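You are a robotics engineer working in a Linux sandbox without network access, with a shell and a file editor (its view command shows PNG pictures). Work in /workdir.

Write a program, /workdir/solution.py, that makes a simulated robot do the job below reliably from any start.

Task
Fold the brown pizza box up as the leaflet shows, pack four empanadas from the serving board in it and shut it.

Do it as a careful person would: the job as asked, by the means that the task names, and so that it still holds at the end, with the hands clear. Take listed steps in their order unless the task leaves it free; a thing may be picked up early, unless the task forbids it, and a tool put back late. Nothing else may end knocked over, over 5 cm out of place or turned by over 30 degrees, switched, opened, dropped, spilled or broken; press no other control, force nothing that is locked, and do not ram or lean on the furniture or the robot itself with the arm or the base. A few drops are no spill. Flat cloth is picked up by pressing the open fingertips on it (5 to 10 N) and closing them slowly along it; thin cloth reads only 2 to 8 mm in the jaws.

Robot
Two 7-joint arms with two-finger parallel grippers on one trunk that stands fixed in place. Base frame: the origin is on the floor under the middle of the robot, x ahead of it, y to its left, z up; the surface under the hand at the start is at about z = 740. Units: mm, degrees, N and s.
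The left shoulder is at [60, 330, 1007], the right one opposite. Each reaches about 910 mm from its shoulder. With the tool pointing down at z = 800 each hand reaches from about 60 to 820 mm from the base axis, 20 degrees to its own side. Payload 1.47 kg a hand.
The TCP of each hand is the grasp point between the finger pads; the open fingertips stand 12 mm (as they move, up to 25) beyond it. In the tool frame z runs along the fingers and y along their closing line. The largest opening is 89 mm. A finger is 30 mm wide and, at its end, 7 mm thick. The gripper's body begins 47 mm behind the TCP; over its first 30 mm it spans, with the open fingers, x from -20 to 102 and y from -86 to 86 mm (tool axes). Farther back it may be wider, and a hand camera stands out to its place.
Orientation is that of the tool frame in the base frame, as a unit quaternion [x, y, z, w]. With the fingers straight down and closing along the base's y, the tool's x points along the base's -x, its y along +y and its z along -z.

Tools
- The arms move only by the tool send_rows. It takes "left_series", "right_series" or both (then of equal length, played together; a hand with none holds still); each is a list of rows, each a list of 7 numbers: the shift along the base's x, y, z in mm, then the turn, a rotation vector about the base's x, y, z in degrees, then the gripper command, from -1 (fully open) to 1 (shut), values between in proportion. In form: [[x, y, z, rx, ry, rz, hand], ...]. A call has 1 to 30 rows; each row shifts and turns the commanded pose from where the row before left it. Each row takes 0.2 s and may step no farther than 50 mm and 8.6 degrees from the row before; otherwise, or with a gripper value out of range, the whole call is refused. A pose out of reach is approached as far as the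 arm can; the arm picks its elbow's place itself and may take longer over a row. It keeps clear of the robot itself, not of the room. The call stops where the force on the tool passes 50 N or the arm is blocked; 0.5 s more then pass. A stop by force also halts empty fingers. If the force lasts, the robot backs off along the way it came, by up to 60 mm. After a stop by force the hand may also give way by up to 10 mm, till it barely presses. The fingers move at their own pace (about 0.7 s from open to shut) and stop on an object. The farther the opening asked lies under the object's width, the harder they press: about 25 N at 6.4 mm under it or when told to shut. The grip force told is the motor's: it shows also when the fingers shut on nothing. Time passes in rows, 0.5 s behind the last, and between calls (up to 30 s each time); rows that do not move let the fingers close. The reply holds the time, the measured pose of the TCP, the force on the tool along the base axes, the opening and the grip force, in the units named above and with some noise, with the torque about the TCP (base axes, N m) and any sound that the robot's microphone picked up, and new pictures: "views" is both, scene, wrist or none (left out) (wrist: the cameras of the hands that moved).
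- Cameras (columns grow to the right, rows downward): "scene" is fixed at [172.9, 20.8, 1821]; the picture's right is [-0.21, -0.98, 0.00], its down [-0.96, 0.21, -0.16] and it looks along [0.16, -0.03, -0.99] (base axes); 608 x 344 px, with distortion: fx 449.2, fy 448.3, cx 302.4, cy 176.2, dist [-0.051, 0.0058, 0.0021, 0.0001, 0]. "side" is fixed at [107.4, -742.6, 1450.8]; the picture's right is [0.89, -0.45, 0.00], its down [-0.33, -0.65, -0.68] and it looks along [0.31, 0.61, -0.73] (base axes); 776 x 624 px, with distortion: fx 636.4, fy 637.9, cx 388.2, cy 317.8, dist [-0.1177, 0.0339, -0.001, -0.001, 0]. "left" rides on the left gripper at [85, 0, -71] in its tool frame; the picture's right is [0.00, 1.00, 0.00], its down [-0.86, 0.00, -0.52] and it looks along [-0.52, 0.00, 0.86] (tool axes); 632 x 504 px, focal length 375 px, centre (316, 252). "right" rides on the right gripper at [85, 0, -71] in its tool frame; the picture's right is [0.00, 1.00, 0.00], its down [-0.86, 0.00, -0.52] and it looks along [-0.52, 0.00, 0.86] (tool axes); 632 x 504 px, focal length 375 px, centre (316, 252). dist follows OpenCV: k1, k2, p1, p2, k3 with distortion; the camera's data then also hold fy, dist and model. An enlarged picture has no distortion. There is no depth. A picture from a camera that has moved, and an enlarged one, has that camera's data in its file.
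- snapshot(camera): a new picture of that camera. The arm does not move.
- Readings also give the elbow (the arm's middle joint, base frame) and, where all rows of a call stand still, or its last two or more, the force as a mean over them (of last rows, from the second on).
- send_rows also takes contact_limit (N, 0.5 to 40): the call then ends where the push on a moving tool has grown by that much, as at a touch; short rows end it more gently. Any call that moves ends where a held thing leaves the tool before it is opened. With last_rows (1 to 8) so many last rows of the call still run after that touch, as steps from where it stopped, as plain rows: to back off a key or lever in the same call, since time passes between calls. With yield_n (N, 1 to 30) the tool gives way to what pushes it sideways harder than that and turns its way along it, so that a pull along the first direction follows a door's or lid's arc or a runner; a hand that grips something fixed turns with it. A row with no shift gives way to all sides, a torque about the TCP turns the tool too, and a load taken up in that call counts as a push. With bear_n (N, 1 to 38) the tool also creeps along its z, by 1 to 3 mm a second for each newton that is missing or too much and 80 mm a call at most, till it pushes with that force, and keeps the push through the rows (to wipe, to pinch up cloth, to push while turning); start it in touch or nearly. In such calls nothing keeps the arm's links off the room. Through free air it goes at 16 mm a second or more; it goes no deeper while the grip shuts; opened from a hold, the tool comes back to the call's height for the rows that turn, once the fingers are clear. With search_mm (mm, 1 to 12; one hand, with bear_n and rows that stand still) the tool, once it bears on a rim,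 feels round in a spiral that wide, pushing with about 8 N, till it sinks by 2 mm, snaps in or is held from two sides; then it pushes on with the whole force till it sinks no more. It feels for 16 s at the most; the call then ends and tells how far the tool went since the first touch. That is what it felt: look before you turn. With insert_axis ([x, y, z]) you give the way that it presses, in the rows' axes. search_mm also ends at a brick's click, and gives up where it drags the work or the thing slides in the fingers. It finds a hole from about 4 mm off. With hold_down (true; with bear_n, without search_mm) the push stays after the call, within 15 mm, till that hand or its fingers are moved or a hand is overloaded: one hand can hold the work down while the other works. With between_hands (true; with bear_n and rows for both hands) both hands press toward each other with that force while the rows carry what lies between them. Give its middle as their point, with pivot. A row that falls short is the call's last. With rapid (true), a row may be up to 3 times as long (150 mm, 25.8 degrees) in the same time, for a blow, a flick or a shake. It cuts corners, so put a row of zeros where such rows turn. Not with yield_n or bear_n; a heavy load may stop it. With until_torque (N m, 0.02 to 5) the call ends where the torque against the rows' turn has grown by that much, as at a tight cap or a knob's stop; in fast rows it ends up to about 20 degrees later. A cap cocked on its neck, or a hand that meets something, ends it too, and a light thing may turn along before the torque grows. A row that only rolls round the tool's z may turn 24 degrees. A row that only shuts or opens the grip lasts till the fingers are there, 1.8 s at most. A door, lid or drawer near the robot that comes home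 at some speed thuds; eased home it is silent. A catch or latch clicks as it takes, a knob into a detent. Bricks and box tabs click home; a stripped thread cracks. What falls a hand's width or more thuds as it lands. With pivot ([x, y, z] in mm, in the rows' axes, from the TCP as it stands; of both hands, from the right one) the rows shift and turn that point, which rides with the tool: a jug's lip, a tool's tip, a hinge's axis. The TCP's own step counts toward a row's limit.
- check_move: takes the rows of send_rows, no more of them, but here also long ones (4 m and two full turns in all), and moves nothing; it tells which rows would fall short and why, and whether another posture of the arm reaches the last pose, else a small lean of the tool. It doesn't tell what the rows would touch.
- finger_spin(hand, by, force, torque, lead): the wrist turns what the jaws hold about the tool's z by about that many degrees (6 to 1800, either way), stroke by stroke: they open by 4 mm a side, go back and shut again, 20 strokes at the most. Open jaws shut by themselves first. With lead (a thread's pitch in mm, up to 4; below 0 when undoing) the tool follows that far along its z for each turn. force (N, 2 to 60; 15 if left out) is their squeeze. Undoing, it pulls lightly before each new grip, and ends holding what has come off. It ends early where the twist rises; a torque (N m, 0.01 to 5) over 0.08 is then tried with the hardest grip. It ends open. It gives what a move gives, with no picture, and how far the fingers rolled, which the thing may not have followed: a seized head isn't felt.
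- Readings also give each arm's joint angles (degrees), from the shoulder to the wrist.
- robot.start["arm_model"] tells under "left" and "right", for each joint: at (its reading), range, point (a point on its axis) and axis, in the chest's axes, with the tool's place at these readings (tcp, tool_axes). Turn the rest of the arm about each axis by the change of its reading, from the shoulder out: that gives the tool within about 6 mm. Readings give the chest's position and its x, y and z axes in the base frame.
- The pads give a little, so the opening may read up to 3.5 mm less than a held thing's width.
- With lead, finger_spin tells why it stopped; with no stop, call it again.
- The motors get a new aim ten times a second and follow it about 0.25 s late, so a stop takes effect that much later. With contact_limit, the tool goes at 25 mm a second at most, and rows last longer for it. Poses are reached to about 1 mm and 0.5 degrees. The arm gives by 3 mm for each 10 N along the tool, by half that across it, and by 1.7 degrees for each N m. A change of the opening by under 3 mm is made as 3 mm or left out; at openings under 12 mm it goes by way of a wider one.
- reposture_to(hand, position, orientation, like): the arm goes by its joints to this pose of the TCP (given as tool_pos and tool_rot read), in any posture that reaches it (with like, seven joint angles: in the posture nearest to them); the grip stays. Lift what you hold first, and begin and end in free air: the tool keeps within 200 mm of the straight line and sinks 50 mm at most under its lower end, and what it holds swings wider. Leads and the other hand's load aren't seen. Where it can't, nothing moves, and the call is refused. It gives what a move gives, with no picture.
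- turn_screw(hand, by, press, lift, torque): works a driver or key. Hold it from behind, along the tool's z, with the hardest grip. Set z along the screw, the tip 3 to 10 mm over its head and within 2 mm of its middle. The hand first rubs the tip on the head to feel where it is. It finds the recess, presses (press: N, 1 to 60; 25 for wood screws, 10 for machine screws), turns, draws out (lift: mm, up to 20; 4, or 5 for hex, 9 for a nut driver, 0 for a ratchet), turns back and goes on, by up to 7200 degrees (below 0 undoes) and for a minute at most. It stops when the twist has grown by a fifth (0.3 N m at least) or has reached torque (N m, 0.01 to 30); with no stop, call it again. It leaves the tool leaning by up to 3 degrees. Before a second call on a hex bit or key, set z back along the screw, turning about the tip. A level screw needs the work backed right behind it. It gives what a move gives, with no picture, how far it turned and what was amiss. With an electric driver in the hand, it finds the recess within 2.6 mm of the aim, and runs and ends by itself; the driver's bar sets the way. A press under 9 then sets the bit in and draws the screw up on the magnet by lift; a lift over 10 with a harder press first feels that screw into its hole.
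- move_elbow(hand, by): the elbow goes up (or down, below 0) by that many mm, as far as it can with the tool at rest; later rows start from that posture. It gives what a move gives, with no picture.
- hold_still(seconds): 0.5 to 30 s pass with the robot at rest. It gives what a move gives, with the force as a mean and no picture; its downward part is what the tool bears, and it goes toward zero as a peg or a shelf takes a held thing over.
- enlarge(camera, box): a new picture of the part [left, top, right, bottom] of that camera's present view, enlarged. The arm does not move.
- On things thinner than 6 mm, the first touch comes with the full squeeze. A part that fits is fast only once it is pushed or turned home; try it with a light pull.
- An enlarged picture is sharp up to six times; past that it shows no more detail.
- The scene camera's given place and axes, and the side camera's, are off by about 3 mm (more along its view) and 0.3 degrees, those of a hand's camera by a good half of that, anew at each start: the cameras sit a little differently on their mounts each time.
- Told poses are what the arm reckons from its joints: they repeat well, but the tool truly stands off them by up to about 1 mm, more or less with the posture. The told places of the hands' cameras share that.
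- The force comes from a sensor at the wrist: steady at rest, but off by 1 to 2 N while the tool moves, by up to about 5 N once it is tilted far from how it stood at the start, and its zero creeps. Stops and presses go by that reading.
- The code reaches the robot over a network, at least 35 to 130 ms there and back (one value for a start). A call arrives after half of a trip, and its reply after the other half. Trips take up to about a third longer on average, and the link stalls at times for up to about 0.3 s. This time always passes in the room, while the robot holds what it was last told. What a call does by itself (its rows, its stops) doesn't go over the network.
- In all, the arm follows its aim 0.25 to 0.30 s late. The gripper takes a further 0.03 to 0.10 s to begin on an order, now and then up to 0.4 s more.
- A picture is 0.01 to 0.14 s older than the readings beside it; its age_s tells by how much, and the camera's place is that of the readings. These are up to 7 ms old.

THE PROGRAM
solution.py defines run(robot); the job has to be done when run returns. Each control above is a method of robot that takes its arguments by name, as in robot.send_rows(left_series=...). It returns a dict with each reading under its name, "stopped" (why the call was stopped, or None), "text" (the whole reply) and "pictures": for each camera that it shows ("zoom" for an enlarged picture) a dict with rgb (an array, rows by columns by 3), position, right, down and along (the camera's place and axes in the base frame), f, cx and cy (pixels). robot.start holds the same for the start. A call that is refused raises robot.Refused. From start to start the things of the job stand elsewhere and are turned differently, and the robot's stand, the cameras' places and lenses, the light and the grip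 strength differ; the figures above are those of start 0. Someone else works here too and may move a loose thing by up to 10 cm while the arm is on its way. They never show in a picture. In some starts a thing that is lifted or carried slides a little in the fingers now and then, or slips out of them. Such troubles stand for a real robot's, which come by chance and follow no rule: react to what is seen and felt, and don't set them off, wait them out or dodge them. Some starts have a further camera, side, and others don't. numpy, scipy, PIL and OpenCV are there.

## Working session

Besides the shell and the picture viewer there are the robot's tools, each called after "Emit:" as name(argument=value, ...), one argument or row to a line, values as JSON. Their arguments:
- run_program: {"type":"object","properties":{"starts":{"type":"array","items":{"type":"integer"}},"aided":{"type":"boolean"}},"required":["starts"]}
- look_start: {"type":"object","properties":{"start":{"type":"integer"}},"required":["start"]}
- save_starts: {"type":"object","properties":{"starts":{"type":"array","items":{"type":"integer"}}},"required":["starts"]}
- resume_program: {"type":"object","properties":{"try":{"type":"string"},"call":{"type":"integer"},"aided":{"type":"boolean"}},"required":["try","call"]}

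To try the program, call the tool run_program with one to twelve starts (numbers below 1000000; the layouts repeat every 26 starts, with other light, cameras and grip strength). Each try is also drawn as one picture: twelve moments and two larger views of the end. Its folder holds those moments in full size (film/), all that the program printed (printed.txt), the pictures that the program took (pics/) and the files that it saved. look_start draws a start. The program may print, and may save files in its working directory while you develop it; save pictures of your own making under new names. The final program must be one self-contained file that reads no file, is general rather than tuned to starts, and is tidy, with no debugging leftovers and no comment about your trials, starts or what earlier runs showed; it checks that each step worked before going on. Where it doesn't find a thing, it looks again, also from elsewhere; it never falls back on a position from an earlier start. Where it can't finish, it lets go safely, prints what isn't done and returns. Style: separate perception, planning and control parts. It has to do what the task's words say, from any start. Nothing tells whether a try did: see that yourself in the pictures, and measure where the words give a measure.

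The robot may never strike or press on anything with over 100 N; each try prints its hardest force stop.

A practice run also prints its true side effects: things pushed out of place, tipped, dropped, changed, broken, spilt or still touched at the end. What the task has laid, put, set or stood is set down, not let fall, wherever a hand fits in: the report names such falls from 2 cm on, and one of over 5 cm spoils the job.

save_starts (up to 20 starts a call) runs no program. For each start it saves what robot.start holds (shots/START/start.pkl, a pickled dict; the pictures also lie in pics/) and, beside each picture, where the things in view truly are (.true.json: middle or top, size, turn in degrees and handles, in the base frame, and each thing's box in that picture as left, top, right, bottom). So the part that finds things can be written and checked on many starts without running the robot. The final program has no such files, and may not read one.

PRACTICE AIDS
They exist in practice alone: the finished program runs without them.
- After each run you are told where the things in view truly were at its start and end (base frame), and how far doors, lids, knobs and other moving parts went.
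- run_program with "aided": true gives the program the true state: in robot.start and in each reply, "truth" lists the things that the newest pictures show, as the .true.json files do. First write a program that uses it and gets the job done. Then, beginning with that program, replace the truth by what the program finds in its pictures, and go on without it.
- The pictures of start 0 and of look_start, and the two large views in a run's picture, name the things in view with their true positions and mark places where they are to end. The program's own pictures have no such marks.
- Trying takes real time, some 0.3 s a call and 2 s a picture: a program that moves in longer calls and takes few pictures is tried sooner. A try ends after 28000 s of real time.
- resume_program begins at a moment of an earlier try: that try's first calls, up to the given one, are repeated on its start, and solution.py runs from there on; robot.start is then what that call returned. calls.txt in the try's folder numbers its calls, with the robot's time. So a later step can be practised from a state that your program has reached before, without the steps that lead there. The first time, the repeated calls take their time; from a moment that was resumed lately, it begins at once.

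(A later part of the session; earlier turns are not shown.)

Emit:
run_program(
  starts=[25,1,3,5,6,8,9,11,14,16,7,2],
  aided=true,
)

```text
start 25: the program ran to its end; ended at 936 s after 520 calls; force stops 3, the hardest at 52 N; side effects: none; picture: runs/046_start25/film.png
truly, at the start (base frame, mm): brown pizza box middle [389.0, -224.0, 741.0], turned -167.0 degrees; empanada middle [457.0, 98.0, 766.0], turned -169.0 degrees; brown pizza box inside top [390.0, -225.0, 743.0], turned -167.0 degrees; empanada middle [452.0, 175.0, 766.0], turned -176.0 degrees; empanada middle [432.0, 248.0, 766.0], turned -167.0 degrees; empanada middle [474.0, 24.0, 766.0], turned -174.0 degrees; serving board middle [453.0, 139.0, 746.0], turned -171.0 degrees; brown pizza box front wall middle [365.0, -121.0, 741.0], turned to -0.0 degrees (shut 90.0, open 0.0); brown pizza box back wall middle [414.0, -327.0, 741.0], turned to -0.0 degrees (shut 90.0, open 0.0); brown pizza box left side middle [531.0, -190.0, 741.0], turned to 0.0 degrees (shut 90.0, open 0.0); brown pizza box wall top middle [359.0, -94.0, 741.0], turned to -0.0 degrees (shut 90.0, open 0.0); brown pizza box inner wall middle [353.0, -68.0, 741.0], turned to -0.0 degrees (shut 90.0, open 0.0); brown pizza box left front ear middle [506.0, -86.0, 741.0], turned to -0.0 degrees (shut 90.0, open 0.0); brown pizza box left back ear middle [555.0, -293.0, 741.0], turned to 0.0 degrees (shut 90.0, open 0.0); brown pizza box right side middle [248.0, -257.0, 741.0], turned to 0.0 degrees (shut 90.0, open 0.0); leaflet middle [693.0, -219.0, 873.0], turned -82.0 degrees
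truly, at the end (base frame, mm): brown pizza box middle [330.0, -222.0, 741.0], turned -172.0 degrees; brown pizza box lid middle [331.0, -229.0, 790.0], turned to 92.5 degrees (shut 90.0, open 0.0); brown pizza box back wall middle [341.0, -304.0, 766.0], turned to 87.3 degrees (shut 90.0, open 0.0); brown pizza box left lid wing middle [447.0, -210.0, 771.0], turned to 88.9 degrees (shut 90.0, open 0.0); brown pizza box left side middle [450.0, -206.0, 766.0], turned to 90.2 degrees (shut 90.0, open 0.0); serving board middle [453.0, 139.0, 746.0], turned -171.0 degrees; brown pizza box wall top middle [320.0, -144.0, 790.0], turned to 84.1 degrees (shut 90.0, open 0.0)
truly, parts that move: brown pizza box front wall turns from 90 (shut) to 0 (open) degrees: -0 at the start, -0 to 90.7 on the way, 89.4 at the end; brown pizza box back wall turns from 90 (shut) to 0 (open) degrees: -0 at the start, -0.1 to 90.5 on the way, 87.3 at the end; brown pizza box left side turns from 90 (shut) to 0 (open) degrees: 0 at the start, 0 to 161.4 on the way, 90.2 at the end; brown pizza box wall top turns from 90 (shut) to 0 (open) degrees: -0 at the start, -0 to 98.7 on the way, 84.1 at the end; brown pizza box inner wall turns from 90 (shut) to 0 (open) degrees: -0 at the start, -1.4 to 106 on the way, 95 at the end; brown pizza box left front ear turns from 90 (shut) to 0 (open) degrees: -0 at the start, -78.9 to 167.3 on the way, 89.6 at the end; brown pizza box left back ear turns from 90 (shut) to 0 (open) degrees: 0 at the start, -78.9 to 166.6 on the way, 89.4 at the end; brown pizza box right side turns from 90 (shut) to 0 (open) degrees: 0 at the start, 0 to 161.2 on the way, 89.8 at the end
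Trouble with folding the front ears in: a move was cut short: stopped in row 9 (right hand): the force on the tool passed its limit at 51 N (the readings are from after the stop); the commanded pose is now the measured one
Trouble with folding the front ears in: a move was cut short: stopped in row 9 (right hand): the force on the tool passed its limit at 52 N (the readings are from after the stop); the commanded pose is now the measured one
Trouble with folding the front ears in: a move was cut short: stopped in row 9 (right hand): the force on the tool passed its limit at 52 N (the readings are from after the stop); the commanded pose is now the measured one
The box is packed and shut.

start 1: the program ran to its end; ended at 951 s after 531 calls; force stops 0; side effects: none; picture: runs/046_start1/film.png
truly, at the start (base frame, mm): brown pizza box middle [392.0, -201.0, 741.0], turned -170.0 degrees; empanada middle [423.0, 223.0, 766.0], turned -3.0 degrees; brown pizza box inside top [392.0, -202.0, 743.0], turned -170.0 degrees; empanada middle [425.0, 299.0, 766.0], turned -8.0 degrees; empanada middle [412.0, 71.0, 766.0], turned -1.0 degrees; empanada middle [410.0, 148.0, 766.0], turned -10.0 degrees; brown pizza box front wall middle [373.0, -96.0, 741.0], turned to -0.0 degrees (shut 90.0, open 0.0); brown pizza box left front ear middle [516.0, -69.0, 741.0], turned to -0.0 degrees (shut 90.0, open 0.0); brown pizza box wall top middle [369.0, -69.0, 741.0], turned to -0.0 degrees (shut 90.0, open 0.0); brown pizza box left side middle [535.0, -175.0, 741.0], turned to 0.0 degrees (shut 90.0, open 0.0); brown pizza box inner wall middle [364.0, -43.0, 741.0], turned to -0.0 degrees (shut 90.0, open 0.0); serving board middle [417.0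, 183.0, 746.0], turned -5.0 degrees; brown pizza box back wall middle [411.0, -305.0, 741.0], turned to -0.0 degrees (shut 90.0, open 0.0); brown pizza box left back ear middle [554.0, -279.0, 741.0], turned to 0.0 degrees (shut 90.0, open 0.0); brown pizza box right side middle [249.0, -226.0, 741.0], turned to 0.0 degrees (shut 90.0, open 0.0); leaflet middle [746.0, -238.0, 873.0], turned -93.0 degrees
truly, at the end (base frame, mm): brown pizza box inside top [388.0, -192.0, 743.0], turned -177.0 degrees; brown pizza box lid middle [388.0, -197.0, 789.0], turned to 92.7 degrees (shut 90.0, open 0.0); brown pizza box back wall middle [393.0, -273.0, 766.0], turned to 87.4 degrees (shut 90.0, open 0.0); serving board middle [417.0, 183.0, 746.0], turned -5.0 degrees; brown pizza box left lid wing middle [505.0, -187.0, 771.0], turned to 88.2 degrees (shut 90.0, open 0.0)
truly, parts that move: brown pizza box front wall turns from 90 (shut) to 0 (open) degrees: -0 at the start, -0 to 90.7 on the way, 89.4 at the end; brown pizza box left front ear turns from 90 (shut) to 0 (open) degrees: -0 at the start, -78.9 to 167.8 on the way, 89.6 at the end; brown pizza box wall top turns from 90 (shut) to 0 (open) degrees: -0 at the start, -1.2 to 98.3 on the way, 82.3 at the end; brown pizza box left side turns from 90 (shut) to 0 (open) degrees: 0 at the start, 0 to 161.4 on the way, 89.8 at the end; brown pizza box inner wall turns from 90 (shut) to 0 (open) degrees: -0 at the start, -1.3 to 109.3 on the way, 96.8 at the end; brown pizza box back wall turns from 90 (shut) to 0 (open) degrees: -0 at the start, -0 to 90.5 on the way, 87.4 at the end; brown pizza box left back ear turns from 90 (shut) to 0 (open) degrees: 0 at the start, -78.9 to 166 on the way, 89.4 at the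 end; brown pizza box right side turns from 90 (shut) to 0 (open) degrees: 0 at the start, 0 to 161.1 on the way, 89.2 at the end
Trouble with folding and locking the front wall: the inner wall won't go down
Trouble with folding and locking the front wall: the inner wall has slipped from under the finger
Trouble with folding and locking the front wall: the inner wall won't go down
The box is packed and shut.

start 3: the program ran to its end; ended at 490 s after 276 calls; force stops 0; side effects: none; picture: runs/046_start3/film.png
truly, at the start (base frame, mm): brown pizza box middle [382.0, -225.0, 741.0], turned 170.0 degrees; empanada middle [417.0, 169.0, 766.0], turned 96.0 degrees; brown pizza box inside top [382.0, -226.0, 743.0], turned 170.0 degrees; empanada middle [490.0, 192.0, 766.0], turned 105.0 degrees; empanada middle [341.0, 162.0, 766.0], turned 103.0 degrees; empanada middle [267.0, 143.0, 766.0], turned 98.0 degrees; brown pizza box front wall middle [400.0, -120.0, 741.0], turned to -0.0 degrees (shut 90.0, open 0.0); brown pizza box wall top middle [405.0, -93.0, 741.0], turned to -0.0 degrees (shut 90.0, open 0.0); brown pizza box inner wall middle [410.0, -67.0, 741.0], turned to -0.0 degrees (shut 90.0, open 0.0); brown pizza box left front ear middle [544.0, -144.0, 741.0], turned to -0.0 degrees (shut 90.0, open 0.0); serving board middle [381.0, 167.0, 746.0], turned 101.0 degrees; brown pizza box left side middle [526.0, -250.0, 741.0], turned to 0.0 degrees (shut 90.0, open 0.0); leaflet middle [720.0, -158.0, 873.0], turned -84.0 degrees; brown pizza box right front ear middle [257.0, -94.0, 741.0], turned to -0.0 degrees (shut 90.0, open 0.0); brown pizza box back wall middle [364.0, -329.0, 741.0], turned to -0.0 degrees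 (shut 90.0, open 0.0); brown pizza box right side middle [239.0, -200.0, 741.0], turned to 0.0 degrees (shut 90.0, open 0.0)
truly, at the end (base frame, mm): brown pizza box middle [363.0, -128.0, 742.0], turned 176.0 degrees; empanada middle [417.0, 169.0, 766.0], turned 96.0 degrees; brown pizza box inside top [363.0, -130.0, 743.0], turned 176.0 degrees; empanada middle [490.0, 192.0, 766.0], turned 105.0 degrees; empanada middle [341.0, 162.0, 766.0], turned 103.0 degrees; empanada middle [267.0, 143.0, 766.0], turned 98.0 degrees; brown pizza box left side middle [487.0, -136.0, 766.0], turned to 85.1 degrees (shut 90.0, open 0.0); brown pizza box left front ear middle [510.0, -35.0, 764.0], turned to -35.3 degrees (shut 90.0, open 0.0); brown pizza box front wall middle [370.0, -23.0, 742.0], turned to 0.0 degrees (shut 90.0, open 0.0); brown pizza box left back ear middle [496.0, -237.0, 764.0], turned to -35.3 degrees (shut 90.0, open 0.0); brown pizza box wall top middle [372.0, 5.0, 742.0], turned to -0.0 degrees (shut 90.0, open 0.0); brown pizza box right side middle [218.0, -119.0, 742.0], turned to 0.0 degrees (shut 90.0, open 0.0); brown pizza box inner wall middle [374.0, 31.0, 742.0], turned to 0.0 degrees (shut 90.0, open 0.0); brown pizza box back wall middle [357.0, -234.0, 742.0], turned to -0.0 degrees (shut 90.0, open 0.0); brown pizza box right back ear middle [212.0, -224.0, 742.0], turned to 0.0 degrees (shut 90.0, open 0.0); brown pizza box right front ear middle [225.0, -12.0, 742.0], turned to 0.0 degrees (shut 90.0, open 0.0)
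truly, parts that move: brown pizza box front wall turns from 90 (shut) to 0 (open) degrees: -0 at the start, -0 to -0 on the way, 0 at the end; brown pizza box wall top turns from 90 (shut) to 0 (open) degrees: -0 at the start, -0.1 to -0 on the way, -0 at the end; brown pizza box inner wall turns from 90 (shut) to 0 (open) degrees: -0 at the start, -0 to 0.1 on the way, 0 at the end; brown pizza box left front ear turns from 90 (shut) to 0 (open) degrees: -0 at the start, -74.8 to -0 on the way, -35.3 at the end; brown pizza box left side turns from 90 (shut) to 0 (open) degrees: 0 at the start, 0 to 160.2 on the way, 85.1 at the end; brown pizza box right front ear turns from 90 (shut) to 0 (open) degrees: -0 at the start, -0 to -0 on the way, 0 at the end; brown pizza box back wall turns from 90 (shut) to 0 (open) degrees: -0 at the start, -0 to -0 on the way, -0 at the end; brown pizza box right side turns from 90 (shut) to 0 (open) degrees: 0 at the start, 0 to 0 on the way, 0 at the end
Trouble with folding the near side up: the near side slips off the fingers
Trouble with folding the near side up: the near side slips off the fingers
Trouble with folding the near side up: the near side slips off the fingers
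Trouble with folding the near side up: the near side slips off the fingers
Not done: folding the near side up; folding the back ears in; folding the front ears in; folding and locking the front wall; raising the back wall; folding the lid's far wing; folding the lid's near wing; folding the lid's flap; packing four empanadas; shutting the box

start 5: the program ran to its end; ended at 624 s after 344 calls; force stops 0; side effects: emp broken; picture: runs/046_start5/film.png
truly, at the start (base frame, mm): brown pizza box middle [474.0, -145.0, 741.0], turned 167.0 degrees; empanada middle [600.0, 308.0, 766.0], turned -149.0 degrees; brown pizza box inside top [474.0, -147.0, 743.0], turned 167.0 degrees; empanada middle [548.0, 364.0, 766.0], turned -140.0 degrees; empanada middle [687.0, 184.0, 766.0], turned -147.0 degrees; empanada middle [639.0, 242.0, 766.0], turned -142.0 degrees; brown pizza box front wall middle [499.0, -42.0, 741.0], turned to -0.0 degrees (shut 90.0, open 0.0); brown pizza box wall top middle [505.0, -16.0, 741.0], turned to -0.0 degrees (shut 90.0, open 0.0); brown pizza box right side middle [333.0, -112.0, 741.0], turned to 0.0 degrees (shut 90.0, open 0.0); brown pizza box inner wall middle [512.0, 10.0, 741.0], turned to -0.0 degrees (shut 90.0, open 0.0); brown pizza box right front ear middle [358.0, -7.0, 741.0], turned to -0.0 degrees (shut 90.0, open 0.0); brown pizza box back wall middle [450.0, -248.0, 741.0], turned to -0.0 degrees (shut 90.0, open 0.0); serving board middle [617.0, 276.0, 746.0], turned -144.0 degrees; brown pizza box right back ear middle [309.0, -214.0, 741.0], turned to 0.0 degrees (shut 90.0, open 0.0); brown pizza box left side middle [616.0, -179.0, 741.0], turned to 0.0 degrees (shut 90.0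, open 0.0); brown pizza box left front ear middle [641.0, -75.0, 741.0], turned to -0.0 degrees (shut 90.0, open 0.0)
truly, at the end (base frame, mm): brown pizza box middle [448.0, -80.0, 741.0], turned -180.0 degrees; empanada middle [600.0, 308.0, 766.0], turned -149.0 degrees; brown pizza box inside top [448.0, -82.0, 743.0], turned -180.0 degrees; empanada middle [548.0, 364.0, 766.0], turned -140.0 degrees; empanada middle [689.0, 182.0, 766.0], turned -147.0 degrees; empanada middle [639.0, 242.0, 766.0], turned -142.0 degrees; brown pizza box lid flap middle [448.0, -323.0, 879.0], turned to 49.8 degrees (shut 90.0, open 0.0); serving board middle [617.0, 276.0, 746.0], turned -144.0 degrees; brown pizza box left lid wing middle [565.0, -255.0, 826.0], turned to 89.1 degrees (shut 90.0, open 0.0); brown pizza box lid middle [448.0, -264.0, 810.0], turned to 16.3 degrees (shut 90.0, open 0.0); brown pizza box right lid wing middle [331.0, -255.0, 826.0], turned to 89.5 degrees (shut 90.0, open 0.0); brown pizza box wall top middle [448.0, -1.0, 790.0], turned to 86.2 degrees (shut 90.0, open 0.0); brown pizza box left side middle [569.0, -80.0, 766.0], turned to 90.3 degrees (shut 90.0, open 0.0); brown pizza box front wall middle [448.0, 2.0, 766.0], turned to 89.4 degrees (shut 90.0, open 0.0); brown pizza box inner wall middle [448.0, -5.0, 766.0], turned to 92.9 degrees (shut 90.0, open 0.0)
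truly, parts that move: brown pizza box front wall turns from 90 (shut) to 0 (open) degrees: -0 at the start, -0 to 90.8 on the way, 89.4 at the end; brown pizza box wall top turns from 90 (shut) to 0 (open) degrees: -0 at the start, -1 to 98.8 on the way, 86.2 at the end; brown pizza box right side turns from 90 (shut) to 0 (open) degrees: 0 at the start, 0 to 161 on the way, 89 at the end; brown pizza box inner wall turns from 90 (shut) to 0 (open) degrees: -0 at the start, -1.3 to 108.7 on the way, 92.9 at the end; brown pizza box right front ear turns from 90 (shut) to 0 (open) degrees: -0 at the start, -78 to 167.8 on the way, 89.6 at the end; brown pizza box back wall turns from 90 (shut) to 0 (open) degrees: -0 at the start, -0 to 80.5 on the way, 23.6 at the end; brown pizza box right back ear turns from 90 (shut) to 0 (open) degrees: 0 at the start, -78 to 162 on the way, 82.6 at the end; brown pizza box left side turns from 90 (shut) to 0 (open) degrees: 0 at the start, 0 to 161.2 on the way, 90.3 at the end
Trouble with packing four empanadas: the jaws have missed the empanada
Trouble with packing four empanadas: the jaws have missed the empanada
Trouble with packing four empanadas: the jaws have missed the empanada
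Trouble with packing four empanadas: the jaws have missed the empanada
Not done: packing four empanadas; shutting the box

start 6: the program ran to its end; ended at 810 s after 425 calls; force stops 0; side effects: none; picture: runs/046_start6/film.png
truly, at the start (base frame, mm): brown pizza box middle [432.0, -252.0, 741.0], turned -179.0 degrees; empanada middle [337.0, 186.0, 766.0], turned 62.0 degrees; brown pizza box inside top [432.0, -253.0, 743.0], turned -179.0 degrees; empanada middle [546.0, 95.0, 766.0], turned 69.0 degrees; empanada middle [473.0, 119.0, 766.0], turned 60.0 degrees; empanada middle [408.0, 158.0, 766.0], turned 67.0 degrees; serving board middle [443.0, 139.0, 746.0], turned 65.0 degrees; brown pizza box front wall middle [429.0, -146.0, 741.0], turned to -0.0 degrees (shut 90.0, open 0.0); brown pizza box wall top middle [428.0, -118.0, 741.0], turned to -0.0 degrees (shut 90.0, open 0.0); brown pizza box inner wall middle [428.0, -92.0, 741.0], turned to -0.0 degrees (shut 90.0, open 0.0); brown pizza box right front ear middle [284.0, -148.0, 741.0], turned to -0.0 degrees (shut 90.0, open 0.0); brown pizza box right side middle [286.0, -255.0, 741.0], turned to 0.0 degrees (shut 90.0, open 0.0); brown pizza box left front ear middle [575.0, -141.0, 741.0], turned to -0.0 degrees (shut 90.0, open 0.0); brown pizza box left side middle [577.0, -248.0, 741.0], turned to 0.0 degrees (shut 90.0, open 0.0); brown pizza box back wall middle [434.0, -357.0, 741.0], turned to -0.0 degrees (shut 90.0, open 0.0); brown pizza box right back ear middle [289.0, -360.0, 741.0], turned to 0.0 degrees (shut 90.0, open 0.0)
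truly, at the end (base frame, mm): brown pizza box middle [388.0, -197.0, 741.0], turned -169.0 degrees; empanada middle [337.0, 186.0, 766.0], turned 62.0 degrees; brown pizza box inside top [388.0, -199.0, 743.0], turned -169.0 degrees; empanada middle [546.0, 95.0, 766.0], turned 69.0 degrees; empanada middle [470.0, 122.0, 766.0], turned 60.0 degrees; empanada middle [408.0, 158.0, 766.0], turned 67.0 degrees; serving board middle [443.0, 139.0, 746.0], turned 65.0 degrees; brown pizza box lid flap middle [431.0, -430.0, 886.0], turned to 49.5 degrees (shut 90.0, open 0.0); brown pizza box lid middle [421.0, -375.0, 815.0], turned to 15.0 degrees (shut 90.0, open 0.0); brown pizza box right lid wing middle [305.0, -387.0, 830.0], turned to 92.0 degrees (shut 90.0, open 0.0); brown pizza box wall top middle [373.0, -120.0, 790.0], turned to 81.6 degrees (shut 90.0, open 0.0); brown pizza box left lid wing middle [534.0, -344.0, 830.0], turned to 89.7 degrees (shut 90.0, open 0.0); brown pizza box front wall middle [373.0, -117.0, 766.0], turned to 89.5 degrees (shut 90.0, open 0.0); brown pizza box inner wall middle [374.0, -124.0, 767.0], turned to 97.5 degrees (shut 90.0, open 0.0); brown pizza box left side middle [507.0, -175.0, 766.0], turned to 89.8 degrees (shut 90.0, open 0.0); brown pizza box right back ear middle [310.0, -293.0, 765.0], turned to 85.2 degrees (shut 90.0, open 0.0)
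truly, parts that move: brown pizza box front wall turns from 90 (shut) to 0 (open) degrees: -0 at the start, -0 to 90.8 on the way, 89.5 at the end; brown pizza box wall top turns from 90 (shut) to 0 (open) degrees: -0 at the start, -0.1 to 98.7 on the way, 81.6 at the end; brown pizza box inner wall turns from 90 (shut) to 0 (open) degrees: -0 at the start, -1.4 to 109 on the way, 97.5 at the end; brown pizza box right front ear turns from 90 (shut) to 0 (open) degrees: -0 at the start, -78.9 to 166.7 on the way, 89.6 at the end; brown pizza box right side turns from 90 (shut) to 0 (open) degrees: 0 at the start, 0 to 161.4 on the way, 90 at the end; brown pizza box left front ear turns from 90 (shut) to 0 (open) degrees: -0 at the start, -76.4 to 165.4 on the way, 89.6 at the end; brown pizza box left side turns from 90 (shut) to 0 (open) degrees: 0 at the start, 0 to 160.5 on the way, 89.8 at the end; brown pizza box back wall turns from 90 (shut) to 0 (open) degrees: -0 at the start, -0 to 84.6 on the way, 27 at the end
Trouble with folding and locking the front wall: the inner wall won't go down
Trouble with packing four empanadas: the jaws have missed the empanada
Trouble with packing four empanadas: the jaws have missed the empanada
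Trouble with packing four empanadas: the jaws have missed the empanada
Trouble with packing four empanadas: the jaws have missed the empanada
Not done: packing four empanadas; shutting the box

start 8: the program ran to its end; ended at 891 s after 489 calls; force stops 0; side effects: none; picture: runs/046_start8/film.png
truly, at the start (base frame, mm): brown pizza box middle [415.0, -231.0, 741.0], turned -180.0 degrees; empanada middle [468.0, 252.0, 766.0], turned 35.0 degrees; brown pizza box inside top [415.0, -233.0, 743.0], turned -180.0 degrees; empanada middle [559.0, 131.0, 766.0], turned 33.0 degrees; empanada middle [612.0, 76.0, 766.0], turned 42.0 degrees; empanada middle [518.0, 195.0, 766.0], turned 40.0 degrees; leaflet middle [785.0, -255.0, 873.0], turned -92.0 degrees; brown pizza box left side middle [561.0, -231.0, 741.0], turned to 0.0 degrees (shut 90.0, open 0.0); brown pizza box left back ear middle [561.0, -336.0, 741.0], turned to 0.0 degrees (shut 90.0, open 0.0); brown pizza box left front ear middle [561.0, -123.0, 741.0], turned to -0.0 degrees (shut 90.0, open 0.0); brown pizza box left lid wing middle [551.0, -440.0, 741.0], turned to 0.0 degrees (shut 90.0, open 0.0); brown pizza box back wall middle [415.0, -337.0, 741.0], turned to -0.0 degrees (shut 90.0, open 0.0); brown pizza box front wall middle [415.0, -125.0, 741.0], turned to -0.0 degrees (shut 90.0, open 0.0); serving board middle [541.0, 162.0, 746.0], turned 38.0 degrees; brown pizza box wall top middle [415.0, -98.0, 741.0], turned to -0.0 degrees (shut 90.0, open 0.0); brown pizza box lid middle [415.0, -437.0, 741.0], turned to 0.0 degrees (shut 90.0, open 0.0)
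truly, at the end (base frame, mm): brown pizza box inside top [392.0, -195.0, 743.0], turned -173.0 degrees; brown pizza box lid middle [392.0, -199.0, 789.0], turned to 91.0 degrees (shut 90.0, open 0.0); brown pizza box back wall middle [402.0, -275.0, 766.0], turned to 89.1 degrees (shut 90.0, open 0.0)
truly, parts that move: brown pizza box left side turns from 90 (shut) to 0 (open) degrees: 0 at the start, 0 to 155.8 on the way, 89.1 at the end; brown pizza box left back ear turns from 90 (shut) to 0 (open) degrees: 0 at the start, -62.1 to 164.5 on the way, 89.5 at the end; brown pizza box left front ear turns from 90 (shut) to 0 (open) degrees: -0 at the start, -62.1 to 167.7 on the way, 89.6 at the end; brown pizza box left lid wing turns from 90 (shut) to 0 (open) degrees: 0 at the start, -0.2 to 172 on the way, 89.6 at the end; brown pizza box back wall turns from 90 (shut) to 0 (open) degrees: -0 at the start, -0.1 to 90.5 on the way, 89.1 at the end; brown pizza box front wall turns from 90 (shut) to 0 (open) degrees: -0 at the start, -0 to 90.7 on the way, 89.5 at the end; brown pizza box wall top turns from 90 (shut) to 0 (open) degrees: -0 at the start, -0.1 to 98.6 on the way, 80.5 at the end; brown pizza box lid turns from 90 (shut) to 0 (open) degrees: 0 at the start, -0.3 to 91 on the way, 91 at the end
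Trouble with folding the far side up: a move was cut short: stopped in row 1 (left hand): the arm was blocked (arm near the other arm); the commanded pose is now the measured one
Trouble with folding and locking the front wall: the inner wall won't go down
Trouble with folding and locking the front wall: the inner wall won't go down
Trouble with packing four empanadas: the jaws have missed the empanada
The box is packed and shut.

start 9: the program ran to its end; ended at 751 s after 417 calls; force stops 0; side effects: none; picture: runs/046_start9/film.png
truly, at the start (base frame, mm): brown pizza box middle [427.0, -160.0, 741.0], turned -169.0 degrees; empanada middle [421.0, 195.0, 766.0], turned 60.0 degrees; brown pizza box inside top [428.0, -162.0, 743.0], turned -169.0 degrees; empanada middle [554.0, 123.0, 766.0], turned 58.0 degrees; empanada middle [626.0, 96.0, 766.0], turned 67.0 degrees; empanada middle [490.0, 164.0, 766.0], turned 65.0 degrees; brown pizza box back wall middle [447.0, -264.0, 741.0], turned to -0.0 degrees (shut 90.0, open 0.0); brown pizza box right side middle [284.0, -188.0, 741.0], turned to 0.0 degrees (shut 90.0, open 0.0); brown pizza box right back ear middle [305.0, -291.0, 741.0], turned to 0.0 degrees (shut 90.0, open 0.0); brown pizza box front wall middle [407.0, -56.0, 741.0], turned to -0.0 degrees (shut 90.0, open 0.0); serving board middle [525.0, 144.0, 746.0], turned 63.0 degrees; brown pizza box lid middle [466.0, -363.0, 741.0], turned to 0.0 degrees (shut 90.0, open 0.0); brown pizza box left side middle [570.0, -133.0, 741.0], turned to 0.0 degrees (shut 90.0, open 0.0); brown pizza box wall top middle [402.0, -29.0, 741.0], turned to -0.0 degrees (shut 90.0, open 0.0); brown pizza box left back ear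 middle [590.0, -236.0, 741.0], turned to 0.0 degrees (shut 90.0, open 0.0); brown pizza box right front ear middle [264.0, -82.0, 741.0], turned to -0.0 degrees (shut 90.0, open 0.0)
truly, at the end (base frame, mm): brown pizza box middle [391.0, -192.0, 741.0], turned -172.0 degrees; empanada middle [439.0, -162.0, 757.0], turned 8.0 degrees; brown pizza box inside top [391.0, -194.0, 743.0], turned -172.0 degrees; empanada middle [335.0, -176.0, 757.0], turned 8.0 degrees; empanada middle [621.0, 98.0, 766.0], turned 67.0 degrees; empanada middle [420.0, 195.0, 766.0], turned 60.0 degrees; brown pizza box lid flap middle [422.0, -425.0, 888.0], turned to 49.7 degrees (shut 90.0, open 0.0); serving board middle [525.0, 144.0, 746.0], turned 63.0 degrees; brown pizza box lid middle [415.0, -371.0, 816.0], turned to 15.9 degrees (shut 90.0, open 0.0); brown pizza box left lid wing middle [529.0, -345.0, 831.0], turned to 91.3 degrees (shut 90.0, open 0.0); brown pizza box right lid wing middle [298.0, -376.0, 831.0], turned to 90.7 degrees (shut 90.0, open 0.0); brown pizza box wall top middle [380.0, -114.0, 790.0], turned to 82.1 degrees (shut 90.0, open 0.0); brown pizza box left side middle [511.0, -176.0, 766.0], turned to 88.8 degrees (shut 90.0, open 0.0); brown pizza box front wall middle [380.0, -111.0, 766.0], turned to 89.4 degrees (shut 90.0, open 0.0); brown pizza box inner wall middle [380.0, -118.0, 767.0], turned to 97.0 degrees (shut 90.0, open 0.0); brown pizza box left back ear middle [495.0, -258.0, 766.0], turned to 86.2 degrees (shut 90.0, open 0.0)
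truly, parts that move: brown pizza box back wall turns from 90 (shut) to 0 (open) degrees: -0 at the start, -0 to 84.2 on the way, 27.2 at the end; brown pizza box right side turns from 90 (shut) to 0 (open) degrees: 0 at the start, 0 to 161.1 on the way, 88.8 at the end; brown pizza box right back ear turns from 90 (shut) to 0 (open) degrees: 0 at the start, -78.1 to 164.4 on the way, 83.6 at the end; brown pizza box front wall turns from 90 (shut) to 0 (open) degrees: -0 at the start, -0.2 to 90.6 on the way, 89.4 at the end; brown pizza box lid turns from 90 (shut) to 0 (open) degrees: 0 at the start, 0 to 36 on the way, 15.9 at the end; brown pizza box left side turns from 90 (shut) to 0 (open) degrees: 0 at the start, 0 to 160.1 on the way, 88.8 at the end; brown pizza box wall top turns from 90 (shut) to 0 (open) degrees: -0 at the start, -1.6 to 98.7 on the way, 82.1 at the end; brown pizza box left back ear turns from 90 (shut) to 0 (open) degrees: 0 at the start, -74.7 to 163.1 on the way, 86.2 at the end
Trouble with packing four empanadas: the jaws have missed the empanada
Trouble with packing four empanadas: the jaws have missed the empanada
Trouble with packing four empanadas: the jaws have missed the empanada
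Trouble with packing four empanadas: the jaws have missed the empanada
Not done: packing four empanadas; shutting the box

start 11: the program ran to its end; ended at 868 s after 480 calls; force stops 0; side effects: none; picture: runs/046_start11/film.png
truly, at the start (base frame, mm): brown pizza box middle [453.0, -207.0, 741.0], turned 167.0 degrees; empanada middle [615.0, 168.0, 766.0], turned -72.0 degrees; brown pizza box inside top [453.0, -209.0, 743.0], turned 167.0 degrees; empanada middle [404.0, 82.0, 766.0], turned -65.0 degrees; empanada middle [546.0, 137.0, 766.0], turned -67.0 degrees; empanada middle [472.0, 117.0, 766.0], turned -74.0 degrees; brown pizza box back wall middle [430.0, -311.0, 741.0], turned to -0.0 degrees (shut 90.0, open 0.0); brown pizza box right side middle [311.0, -175.0, 741.0], turned to 0.0 degrees (shut 90.0, open 0.0); brown pizza box right back ear middle [288.0, -278.0, 741.0], turned to 0.0 degrees (shut 90.0, open 0.0); brown pizza box front wall middle [476.0, -104.0, 741.0], turned to -0.0 degrees (shut 90.0, open 0.0); brown pizza box right front ear middle [335.0, -71.0, 741.0], turned to -0.0 degrees (shut 90.0, open 0.0); brown pizza box wall top middle [482.0, -77.0, 741.0], turned to -0.0 degrees (shut 90.0, open 0.0); brown pizza box lid middle [408.0, -409.0, 741.0], turned to 0.0 degrees (shut 90.0, open 0.0); brown pizza box right lid wing middle [275.0, -382.0, 741.0], turned to 0.0 degrees (shut 90.0, open 0.0); brown pizza box left side middle [595.0, -239.0, 741.0], turned to 0.0 degrees (shut 90.0, open 0.0); brown pizza box inner wall middle [488.0, -51.0, 741.0], turned to -0.0 degrees (shut 90.0, open 0.0)
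truly, at the end (base frame, mm): brown pizza box lid middle [393.0, -200.0, 789.0], turned to 92.7 degrees (shut 90.0, open 0.0); brown pizza box back wall middle [403.0, -275.0, 766.0], turned to 87.3 degrees (shut 90.0, open 0.0)
truly, parts that move: brown pizza box back wall turns from 90 (shut) to 0 (open) degrees: -0 at the start, -0.1 to 90.5 on the way, 87.3 at the end; brown pizza box right side turns from 90 (shut) to 0 (open) degrees: 0 at the start, 0 to 161.1 on the way, 89.5 at the end; brown pizza box right back ear turns from 90 (shut) to 0 (open) degrees: 0 at the start, -78.3 to 164.7 on the way, 89.4 at the end; brown pizza box front wall turns from 90 (shut) to 0 (open) degrees: -0 at the start, -0 to 90.9 on the way, 89.4 at the end; brown pizza box right front ear turns from 90 (shut) to 0 (open) degrees: -0 at the start, -78.4 to 167.9 on the way, 89.6 at the end; brown pizza box wall top turns from 90 (shut) to 0 (open) degrees: -0 at the start, -0.5 to 98.9 on the way, 82.8 at the end; brown pizza box lid turns from 90 (shut) to 0 (open) degrees: 0 at the start, 0 to 92.7 on the way, 92.7 at the end; brown pizza box right lid wing turns from 90 (shut) to 0 (open) degrees: 0 at the start, 0 to 172 on the way, 89.7 at the end
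Trouble with folding and locking the front wall: the inner wall won't go down
The box is packed and shut.

start 14: the program ran to its end; ended at 790 s after 455 calls; force stops 0; side effects: none; picture: runs/046_start14/film.png
truly, at the start (base frame, mm): brown pizza box middle [530.0, -222.0, 741.0], turned -180.0 degrees; empanada middle [684.0, 45.0, 766.0], turned -137.0 degrees; brown pizza box inside top [530.0, -223.0, 743.0], turned -180.0 degrees; empanada middle [517.0, 200.0, 766.0], turned -130.0 degrees; empanada middle [577.0, 153.0, 766.0], turned -139.0 degrees; empanada middle [626.0, 95.0, 766.0], turned -132.0 degrees; brown pizza box right front ear middle [384.0, -115.0, 741.0], turned to -0.0 degrees (shut 90.0, open 0.0); brown pizza box front wall middle [529.0, -116.0, 741.0], turned to -0.0 degrees (shut 90.0, open 0.0); brown pizza box wall top middle [529.0, -89.0, 741.0], turned to -0.0 degrees (shut 90.0, open 0.0); brown pizza box right side middle [384.0, -222.0, 741.0], turned to 0.0 degrees (shut 90.0, open 0.0); brown pizza box inner wall middle [529.0, -62.0, 741.0], turned to -0.0 degrees (shut 90.0, open 0.0); brown pizza box right back ear middle [384.0, -327.0, 741.0], turned to 0.0 degrees (shut 90.0, open 0.0); brown pizza box back wall middle [530.0, -328.0, 741.0], turned to -0.0 degrees (shut 90.0, open 0.0); serving board middle [600.0, 125.0, 746.0], turned -134.0 degrees; brown pizza box left front ear middle [675.0, -114.0, 741.0], turned to -0.0 degrees (shut 90.0, open 0.0); brown pizza box left side middle [675.0, -222.0, 741.0], turned to 0.0 degrees (shut 90.0, open 0.0)
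truly, at the end (base frame, mm): brown pizza box inside top [470.0, -116.0, 743.0], turned 178.0 degrees; brown pizza box back wall middle [468.0, -197.0, 766.0], turned to 87.5 degrees (shut 90.0, open 0.0); brown pizza box wall top middle [473.0, -35.0, 790.0], turned to 81.5 degrees (shut 90.0, open 0.0); brown pizza box lid middle [470.0, -121.0, 789.0], turned to 92.7 degrees (shut 90.0, open 0.0)
truly, parts that move: brown pizza box right front ear turns from 90 (shut) to 0 (open) degrees: -0 at the start, -76.7 to 167.9 on the way, 89.6 at the end; brown pizza box front wall turns from 90 (shut) to 0 (open) degrees: -0 at the start, -0 to 90.8 on the way, 89.5 at the end; brown pizza box wall top turns from 90 (shut) to 0 (open) degrees: -0 at the start, -1.6 to 98.7 on the way, 81.5 at the end; brown pizza box right side turns from 90 (shut) to 0 (open) degrees: 0 at the start, 0 to 160.6 on the way, 89.2 at the end; brown pizza box inner wall turns from 90 (shut) to 0 (open) degrees: -0 at the start, -1.3 to 108.8 on the way, 97.6 at the end; brown pizza box right back ear turns from 90 (shut) to 0 (open) degrees: 0 at the start, -76.7 to 163 on the way, 89.4 at the end; brown pizza box back wall turns from 90 (shut) to 0 (open) degrees: -0 at the start, -0.1 to 90.5 on the way, 87.5 at the end; brown pizza box left front ear turns from 90 (shut) to 0 (open) degrees: -0 at the start, -77.8 to 166.7 on the way, 89.6 at the end
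Trouble with folding and locking the front wall: the inner wall won't go down
The box is packed and shut.

start 16: the program ran to its end; ended at 857 s after 474 calls; force stops 0; side effects: none; picture: runs/046_start16/film.png
truly, at the start (base frame, mm): brown pizza box middle [461.0, -213.0, 741.0], turned 172.0 degrees; empanada middle [585.0, 214.0, 766.0], turned 112.0 degrees; brown pizza box inside top [461.0, -215.0, 743.0], turned 172.0 degrees; empanada middle [370.0, 139.0, 766.0], turned 105.0 degrees; empanada middle [441.0, 167.0, 766.0], turned 110.0 degrees; empanada middle [515.0, 183.0, 766.0], turned 103.0 degrees; serving board middle [480.0, 176.0, 746.0], turned 108.0 degrees; brown pizza box front wall middle [476.0, -108.0, 741.0], turned to -0.0 degrees (shut 90.0, open 0.0); brown pizza box wall top middle [480.0, -81.0, 741.0], turned to -0.0 degrees (shut 90.0, open 0.0); brown pizza box right side middle [317.0, -192.0, 741.0], turned to 0.0 degrees (shut 90.0, open 0.0); brown pizza box inner wall middle [484.0, -55.0, 741.0], turned to -0.0 degrees (shut 90.0, open 0.0); brown pizza box right front ear middle [333.0, -86.0, 741.0], turned to -0.0 degrees (shut 90.0, open 0.0); brown pizza box back wall middle [446.0, -318.0, 741.0], turned to -0.0 degrees (shut 90.0, open 0.0); brown pizza box left side middle [605.0, -234.0, 741.0], turned to 0.0 degrees (shut 90.0, open 0.0); brown pizza box right back ear middle [302.0, -296.0, 741.0], turned to 0.0 degrees (shut 90.0, open 0.0); brown pizza box left front ear middle [621.0, -128.0, 741.0], turned to -0.0 degrees (shut 90.0, open 0.0)
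truly, at the end (base frame, mm): brown pizza box middle [381.0, -181.0, 741.0], turned -168.0 degrees; brown pizza box inside top [381.0, -183.0, 743.0], turned -168.0 degrees; brown pizza box lid middle [382.0, -188.0, 790.0], turned to 92.5 degrees (shut 90.0, open 0.0); brown pizza box back wall middle [398.0, -262.0, 766.0], turned to 87.3 degrees (shut 90.0, open 0.0); brown pizza box right back ear middle [305.0, -278.0, 766.0], turned to 89.4 degrees (shut 90.0, open 0.0); serving board middle [480.0, 176.0, 746.0], turned 108.0 degrees
truly, parts that move: brown pizza box front wall turns from 90 (shut) to 0 (open) degrees: -0 at the start, -0 to 90.7 on the way, 89.4 at the end; brown pizza box wall top turns from 90 (shut) to 0 (open) degrees: -0 at the start, -0.1 to 98.4 on the way, 82.7 at the end; brown pizza box right side turns from 90 (shut) to 0 (open) degrees: 0 at the start, 0 to 161.4 on the way, 89.6 at the end; brown pizza box inner wall turns from 90 (shut) to 0 (open) degrees: -0 at the start, -1.4 to 109.5 on the way, 96.4 at the end; brown pizza box right front ear turns from 90 (shut) to 0 (open) degrees: -0 at the start, -78.9 to 169.4 on the way, 89.6 at the end; brown pizza box back wall turns from 90 (shut) to 0 (open) degrees: -0 at the start, -0.1 to 90.5 on the way, 87.3 at the end; brown pizza box left side turns from 90 (shut) to 0 (open) degrees: 0 at the start, 0 to 161.1 on the way, 89.6 at the end; brown pizza box right back ear turns from 90 (shut) to 0 (open) degrees: 0 at the start, -78.9 to 164.6 on the way, 89.4 at the end
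Trouble with folding and locking the front wall: the inner wall won't go down
Trouble with packing four empanadas: the box isn't as expected
The box is packed and shut.

start 7: the program ran to its end; ended at 474 s after 447 calls; force stops 0; side effects: none; picture: runs/046_start7/film.png
truly, at the start (base frame, mm): brown pizza box middle [390.0, -146.0, 741.0], turned 163.0 degrees; empanada middle [453.0, 289.0, 766.0], turned 56.0 degrees; brown pizza box inside top [390.0, -148.0, 743.0], turned 163.0 degrees; empanada middle [576.0, 200.0, 766.0], turned 58.0 degrees; empanada middle [389.0, 330.0, 766.0], turned 51.0 degrees; empanada middle [510.0, 238.0, 766.0], turned 49.0 degrees; brown pizza box left back ear middle [498.0, -290.0, 741.0], turned to 0.0 degrees (shut 90.0, open 0.0); brown pizza box left lid wing middle [457.0, -386.0, 741.0], turned to 0.0 degrees (shut 90.0, open 0.0); brown pizza box left side middle [529.0, -189.0, 741.0], turned to 0.0 degrees (shut 90.0, open 0.0); leaflet middle [725.0, -141.0, 873.0], turned -98.0 degrees; brown pizza box back wall middle [359.0, -247.0, 741.0], turned to -0.0 degrees (shut 90.0, open 0.0); brown pizza box lid middle [329.0, -343.0, 741.0], turned to 0.0 degrees (shut 90.0, open 0.0); brown pizza box left front ear middle [561.0, -87.0, 741.0], turned to -0.0 degrees (shut 90.0, open 0.0); serving board middle [484.0, 263.0, 746.0], turned 54.0 degrees; brown pizza box lid flap middle [300.0, -435.0, 741.0], turned to 0.0 degrees (shut 90.0, open 0.0); brown pizza box front wall middle [422.0, -45.0, 741.0], turned to -0.0 degrees (shut 90.0, open 0.0)
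truly, at the end (base frame, mm): brown pizza box middle [390.0, -146.0, 741.0], turned 163.0 degrees; empanada middle [452.0, 291.0, 766.0], turned 55.0 degrees; brown pizza box inside top [390.0, -148.0, 743.0], turned 163.0 degrees; empanada middle [574.0, 201.0, 766.0], turned 58.0 degrees; empanada middle [388.0, 331.0, 766.0], turned 49.0 degrees; empanada middle [508.0, 239.0, 766.0], turned 47.0 degrees; serving board middle [484.0, 263.0, 746.0], turned 54.0 degrees; brown pizza box inner wall middle [438.0, 7.0, 741.0], turned to -0.0 degrees (shut 90.0, open 0.0); brown pizza box wall top middle [430.0, -19.0, 741.0], turned to -0.0 degrees (shut 90.0, open 0.0); brown pizza box left front ear middle [561.0, -87.0, 741.0], turned to -0.0 degrees (shut 90.0, open 0.0); brown pizza box front wall middle [422.0, -45.0, 741.0], turned to -0.0 degrees (shut 90.0, open 0.0); leaflet middle [725.0, -141.0, 873.0], turned -98.0 degrees; brown pizza box right front ear middle [283.0, 0.0, 741.0], turned to -0.0 degrees (shut 90.0, open 0.0); brown pizza box left side middle [529.0, -189.0, 741.0], turned to 0.0 degrees (shut 90.0, open 0.0); brown pizza box left back ear middle [498.0, -290.0, 741.0], turned to 0.0 degrees (shut 90.0, open 0.0); brown pizza box left lid wing middle [457.0, -386.0, 741.0], turned to 0.0 degrees (shut 90.0, open 0.0)
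truly, parts that move: brown pizza box left back ear turns from 90 (shut) to 0 (open) degrees: 0 at the start, 0 to 0 on the way, 0 at the end; brown pizza box left lid wing turns from 90 (shut) to 0 (open) degrees: 0 at the start, 0 to 0 on the way, 0 at the end; brown pizza box left side turns from 90 (shut) to 0 (open) degrees: 0 at the start, 0 to 0 on the way, 0 at the end; brown pizza box back wall turns from 90 (shut) to 0 (open) degrees: -0 at the start, -0 to -0 on the way, -0 at the end; brown pizza box lid turns from 90 (shut) to 0 (open) degrees: 0 at the start, 0 to 0 on the way, 0 at the end; brown pizza box left front ear turns from 90 (shut) to 0 (open) degrees: -0 at the start, -0 to -0 on the way, -0 at the end; brown pizza box lid flap turns from 90 (shut) to 0 (open) degrees: 0 at the start, 0 to 0 on the way, 0 at the end; brown pizza box front wall turns from 90 (shut) to 0 (open) degrees: -0 at the start, -0 to -0 on the way, -0 at the end

start 2: the program ran to its end; ended at 483 s after 447 calls; force stops 0; side effects: none; picture: runs/046_start2/film.png
truly, at the start (base frame, mm): brown pizza box middle [370.0, -91.0, 741.0], turned 178.0 degrees; empanada middle [529.0, 251.0, 766.0], turned 107.0 degrees; brown pizza box inside top [370.0, -93.0, 743.0], turned 178.0 degrees; empanada middle [308.0, 194.0, 766.0], turned 100.0 degrees; empanada middle [457.0, 226.0, 766.0], turned 98.0 degrees; empanada middle [381.0, 216.0, 766.0], turned 105.0 degrees; brown pizza box left side middle [516.0, -96.0, 741.0], turned to 0.0 degrees (shut 90.0, open 0.0); brown pizza box left front ear middle [518.0, 12.0, 741.0], turned to -0.0 degrees (shut 90.0, open 0.0); brown pizza box left back ear middle [512.0, -201.0, 741.0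], turned to 0.0 degrees (shut 90.0, open 0.0); brown pizza box front wall middle [373.0, 14.0, 741.0], turned to -0.0 degrees (shut 90.0, open 0.0); brown pizza box back wall middle [367.0, -197.0, 741.0], turned to -0.0 degrees (shut 90.0, open 0.0); brown pizza box wall top middle [374.0, 42.0, 741.0], turned to -0.0 degrees (shut 90.0, open 0.0); brown pizza box inner wall middle [375.0, 68.0, 741.0], turned to -0.0 degrees (shut 90.0, open 0.0); serving board middle [421.0, 222.0, 746.0], turned 103.0 degrees; brown pizza box left lid wing middle [499.0, -305.0, 741.0], turned to 0.0 degrees (shut 90.0, open 0.0); brown pizza box lid middle [364.0, -298.0, 741.0], turned to 0.0 degrees (shut 90.0, open 0.0)
truly, at the end (base frame, mm): brown pizza box middle [370.0, -91.0, 741.0], turned 178.0 degrees; empanada middle [532.0, 252.0, 766.0], turned 109.0 degrees; brown pizza box inside top [370.0, -93.0, 743.0], turned 178.0 degrees; empanada middle [312.0, 194.0, 766.0], turned 102.0 degrees; empanada middle [460.0, 226.0, 766.0], turned 99.0 degrees; empanada middle [384.0, 216.0, 766.0], turned 106.0 degrees; serving board middle [421.0, 222.0, 746.0], turned 103.0 degrees; brown pizza box left front ear middle [518.0, 12.0, 741.0], turned to -0.0 degrees (shut 90.0, open 0.0); brown pizza box inner wall middle [375.0, 68.0, 741.0], turned to -0.0 degrees (shut 90.0, open 0.0); brown pizza box wall top middle [374.0, 42.0, 741.0], turned to -0.0 degrees (shut 90.0, open 0.0); brown pizza box front wall middle [373.0, 14.0, 741.0], turned to -0.0 degrees (shut 90.0, open 0.0); brown pizza box left side middle [516.0, -96.0, 741.0], turned to 0.0 degrees (shut 90.0, open 0.0); brown pizza box right front ear middle [228.0, 20.0, 741.0], turned to -0.0 degrees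 (shut 90.0, open 0.0); brown pizza box left lid wing middle [499.0, -305.0, 741.0], turned to 0.0 degrees (shut 90.0, open 0.0)
truly, parts that move: brown pizza box left side turns from 90 (shut) to 0 (open) degrees: 0 at the start, 0 to 0 on the way, 0 at the end; brown pizza box left front ear turns from 90 (shut) to 0 (open) degrees: -0 at the start, -0 to -0 on the way, -0 at the end; brown pizza box left back ear turns from 90 (shut) to 0 (open) degrees: 0 at the start, 0 to 0 on the way, 0 at the end; brown pizza box front wall turns from 90 (shut) to 0 (open) degrees: -0 at the start, -0 to -0 on the way, -0 at the end; brown pizza box back wall turns from 90 (shut) to 0 (open) degrees: -0 at the start, -0 to -0 on the way, -0 at the end; brown pizza box wall top turns from 90 (shut) to 0 (open) degrees: -0 at the start, -0 to -0 on the way, -0 at the end; brown pizza box inner wall turns from 90 (shut) to 0 (open) degrees: -0 at the start, -0 to -0 on the way, -0 at the end; brown pizza box left lid wing turns from 90 (shut) to 0 (open) degrees: 0 at the start, 0 to 0 on the way, 0 at the end
```

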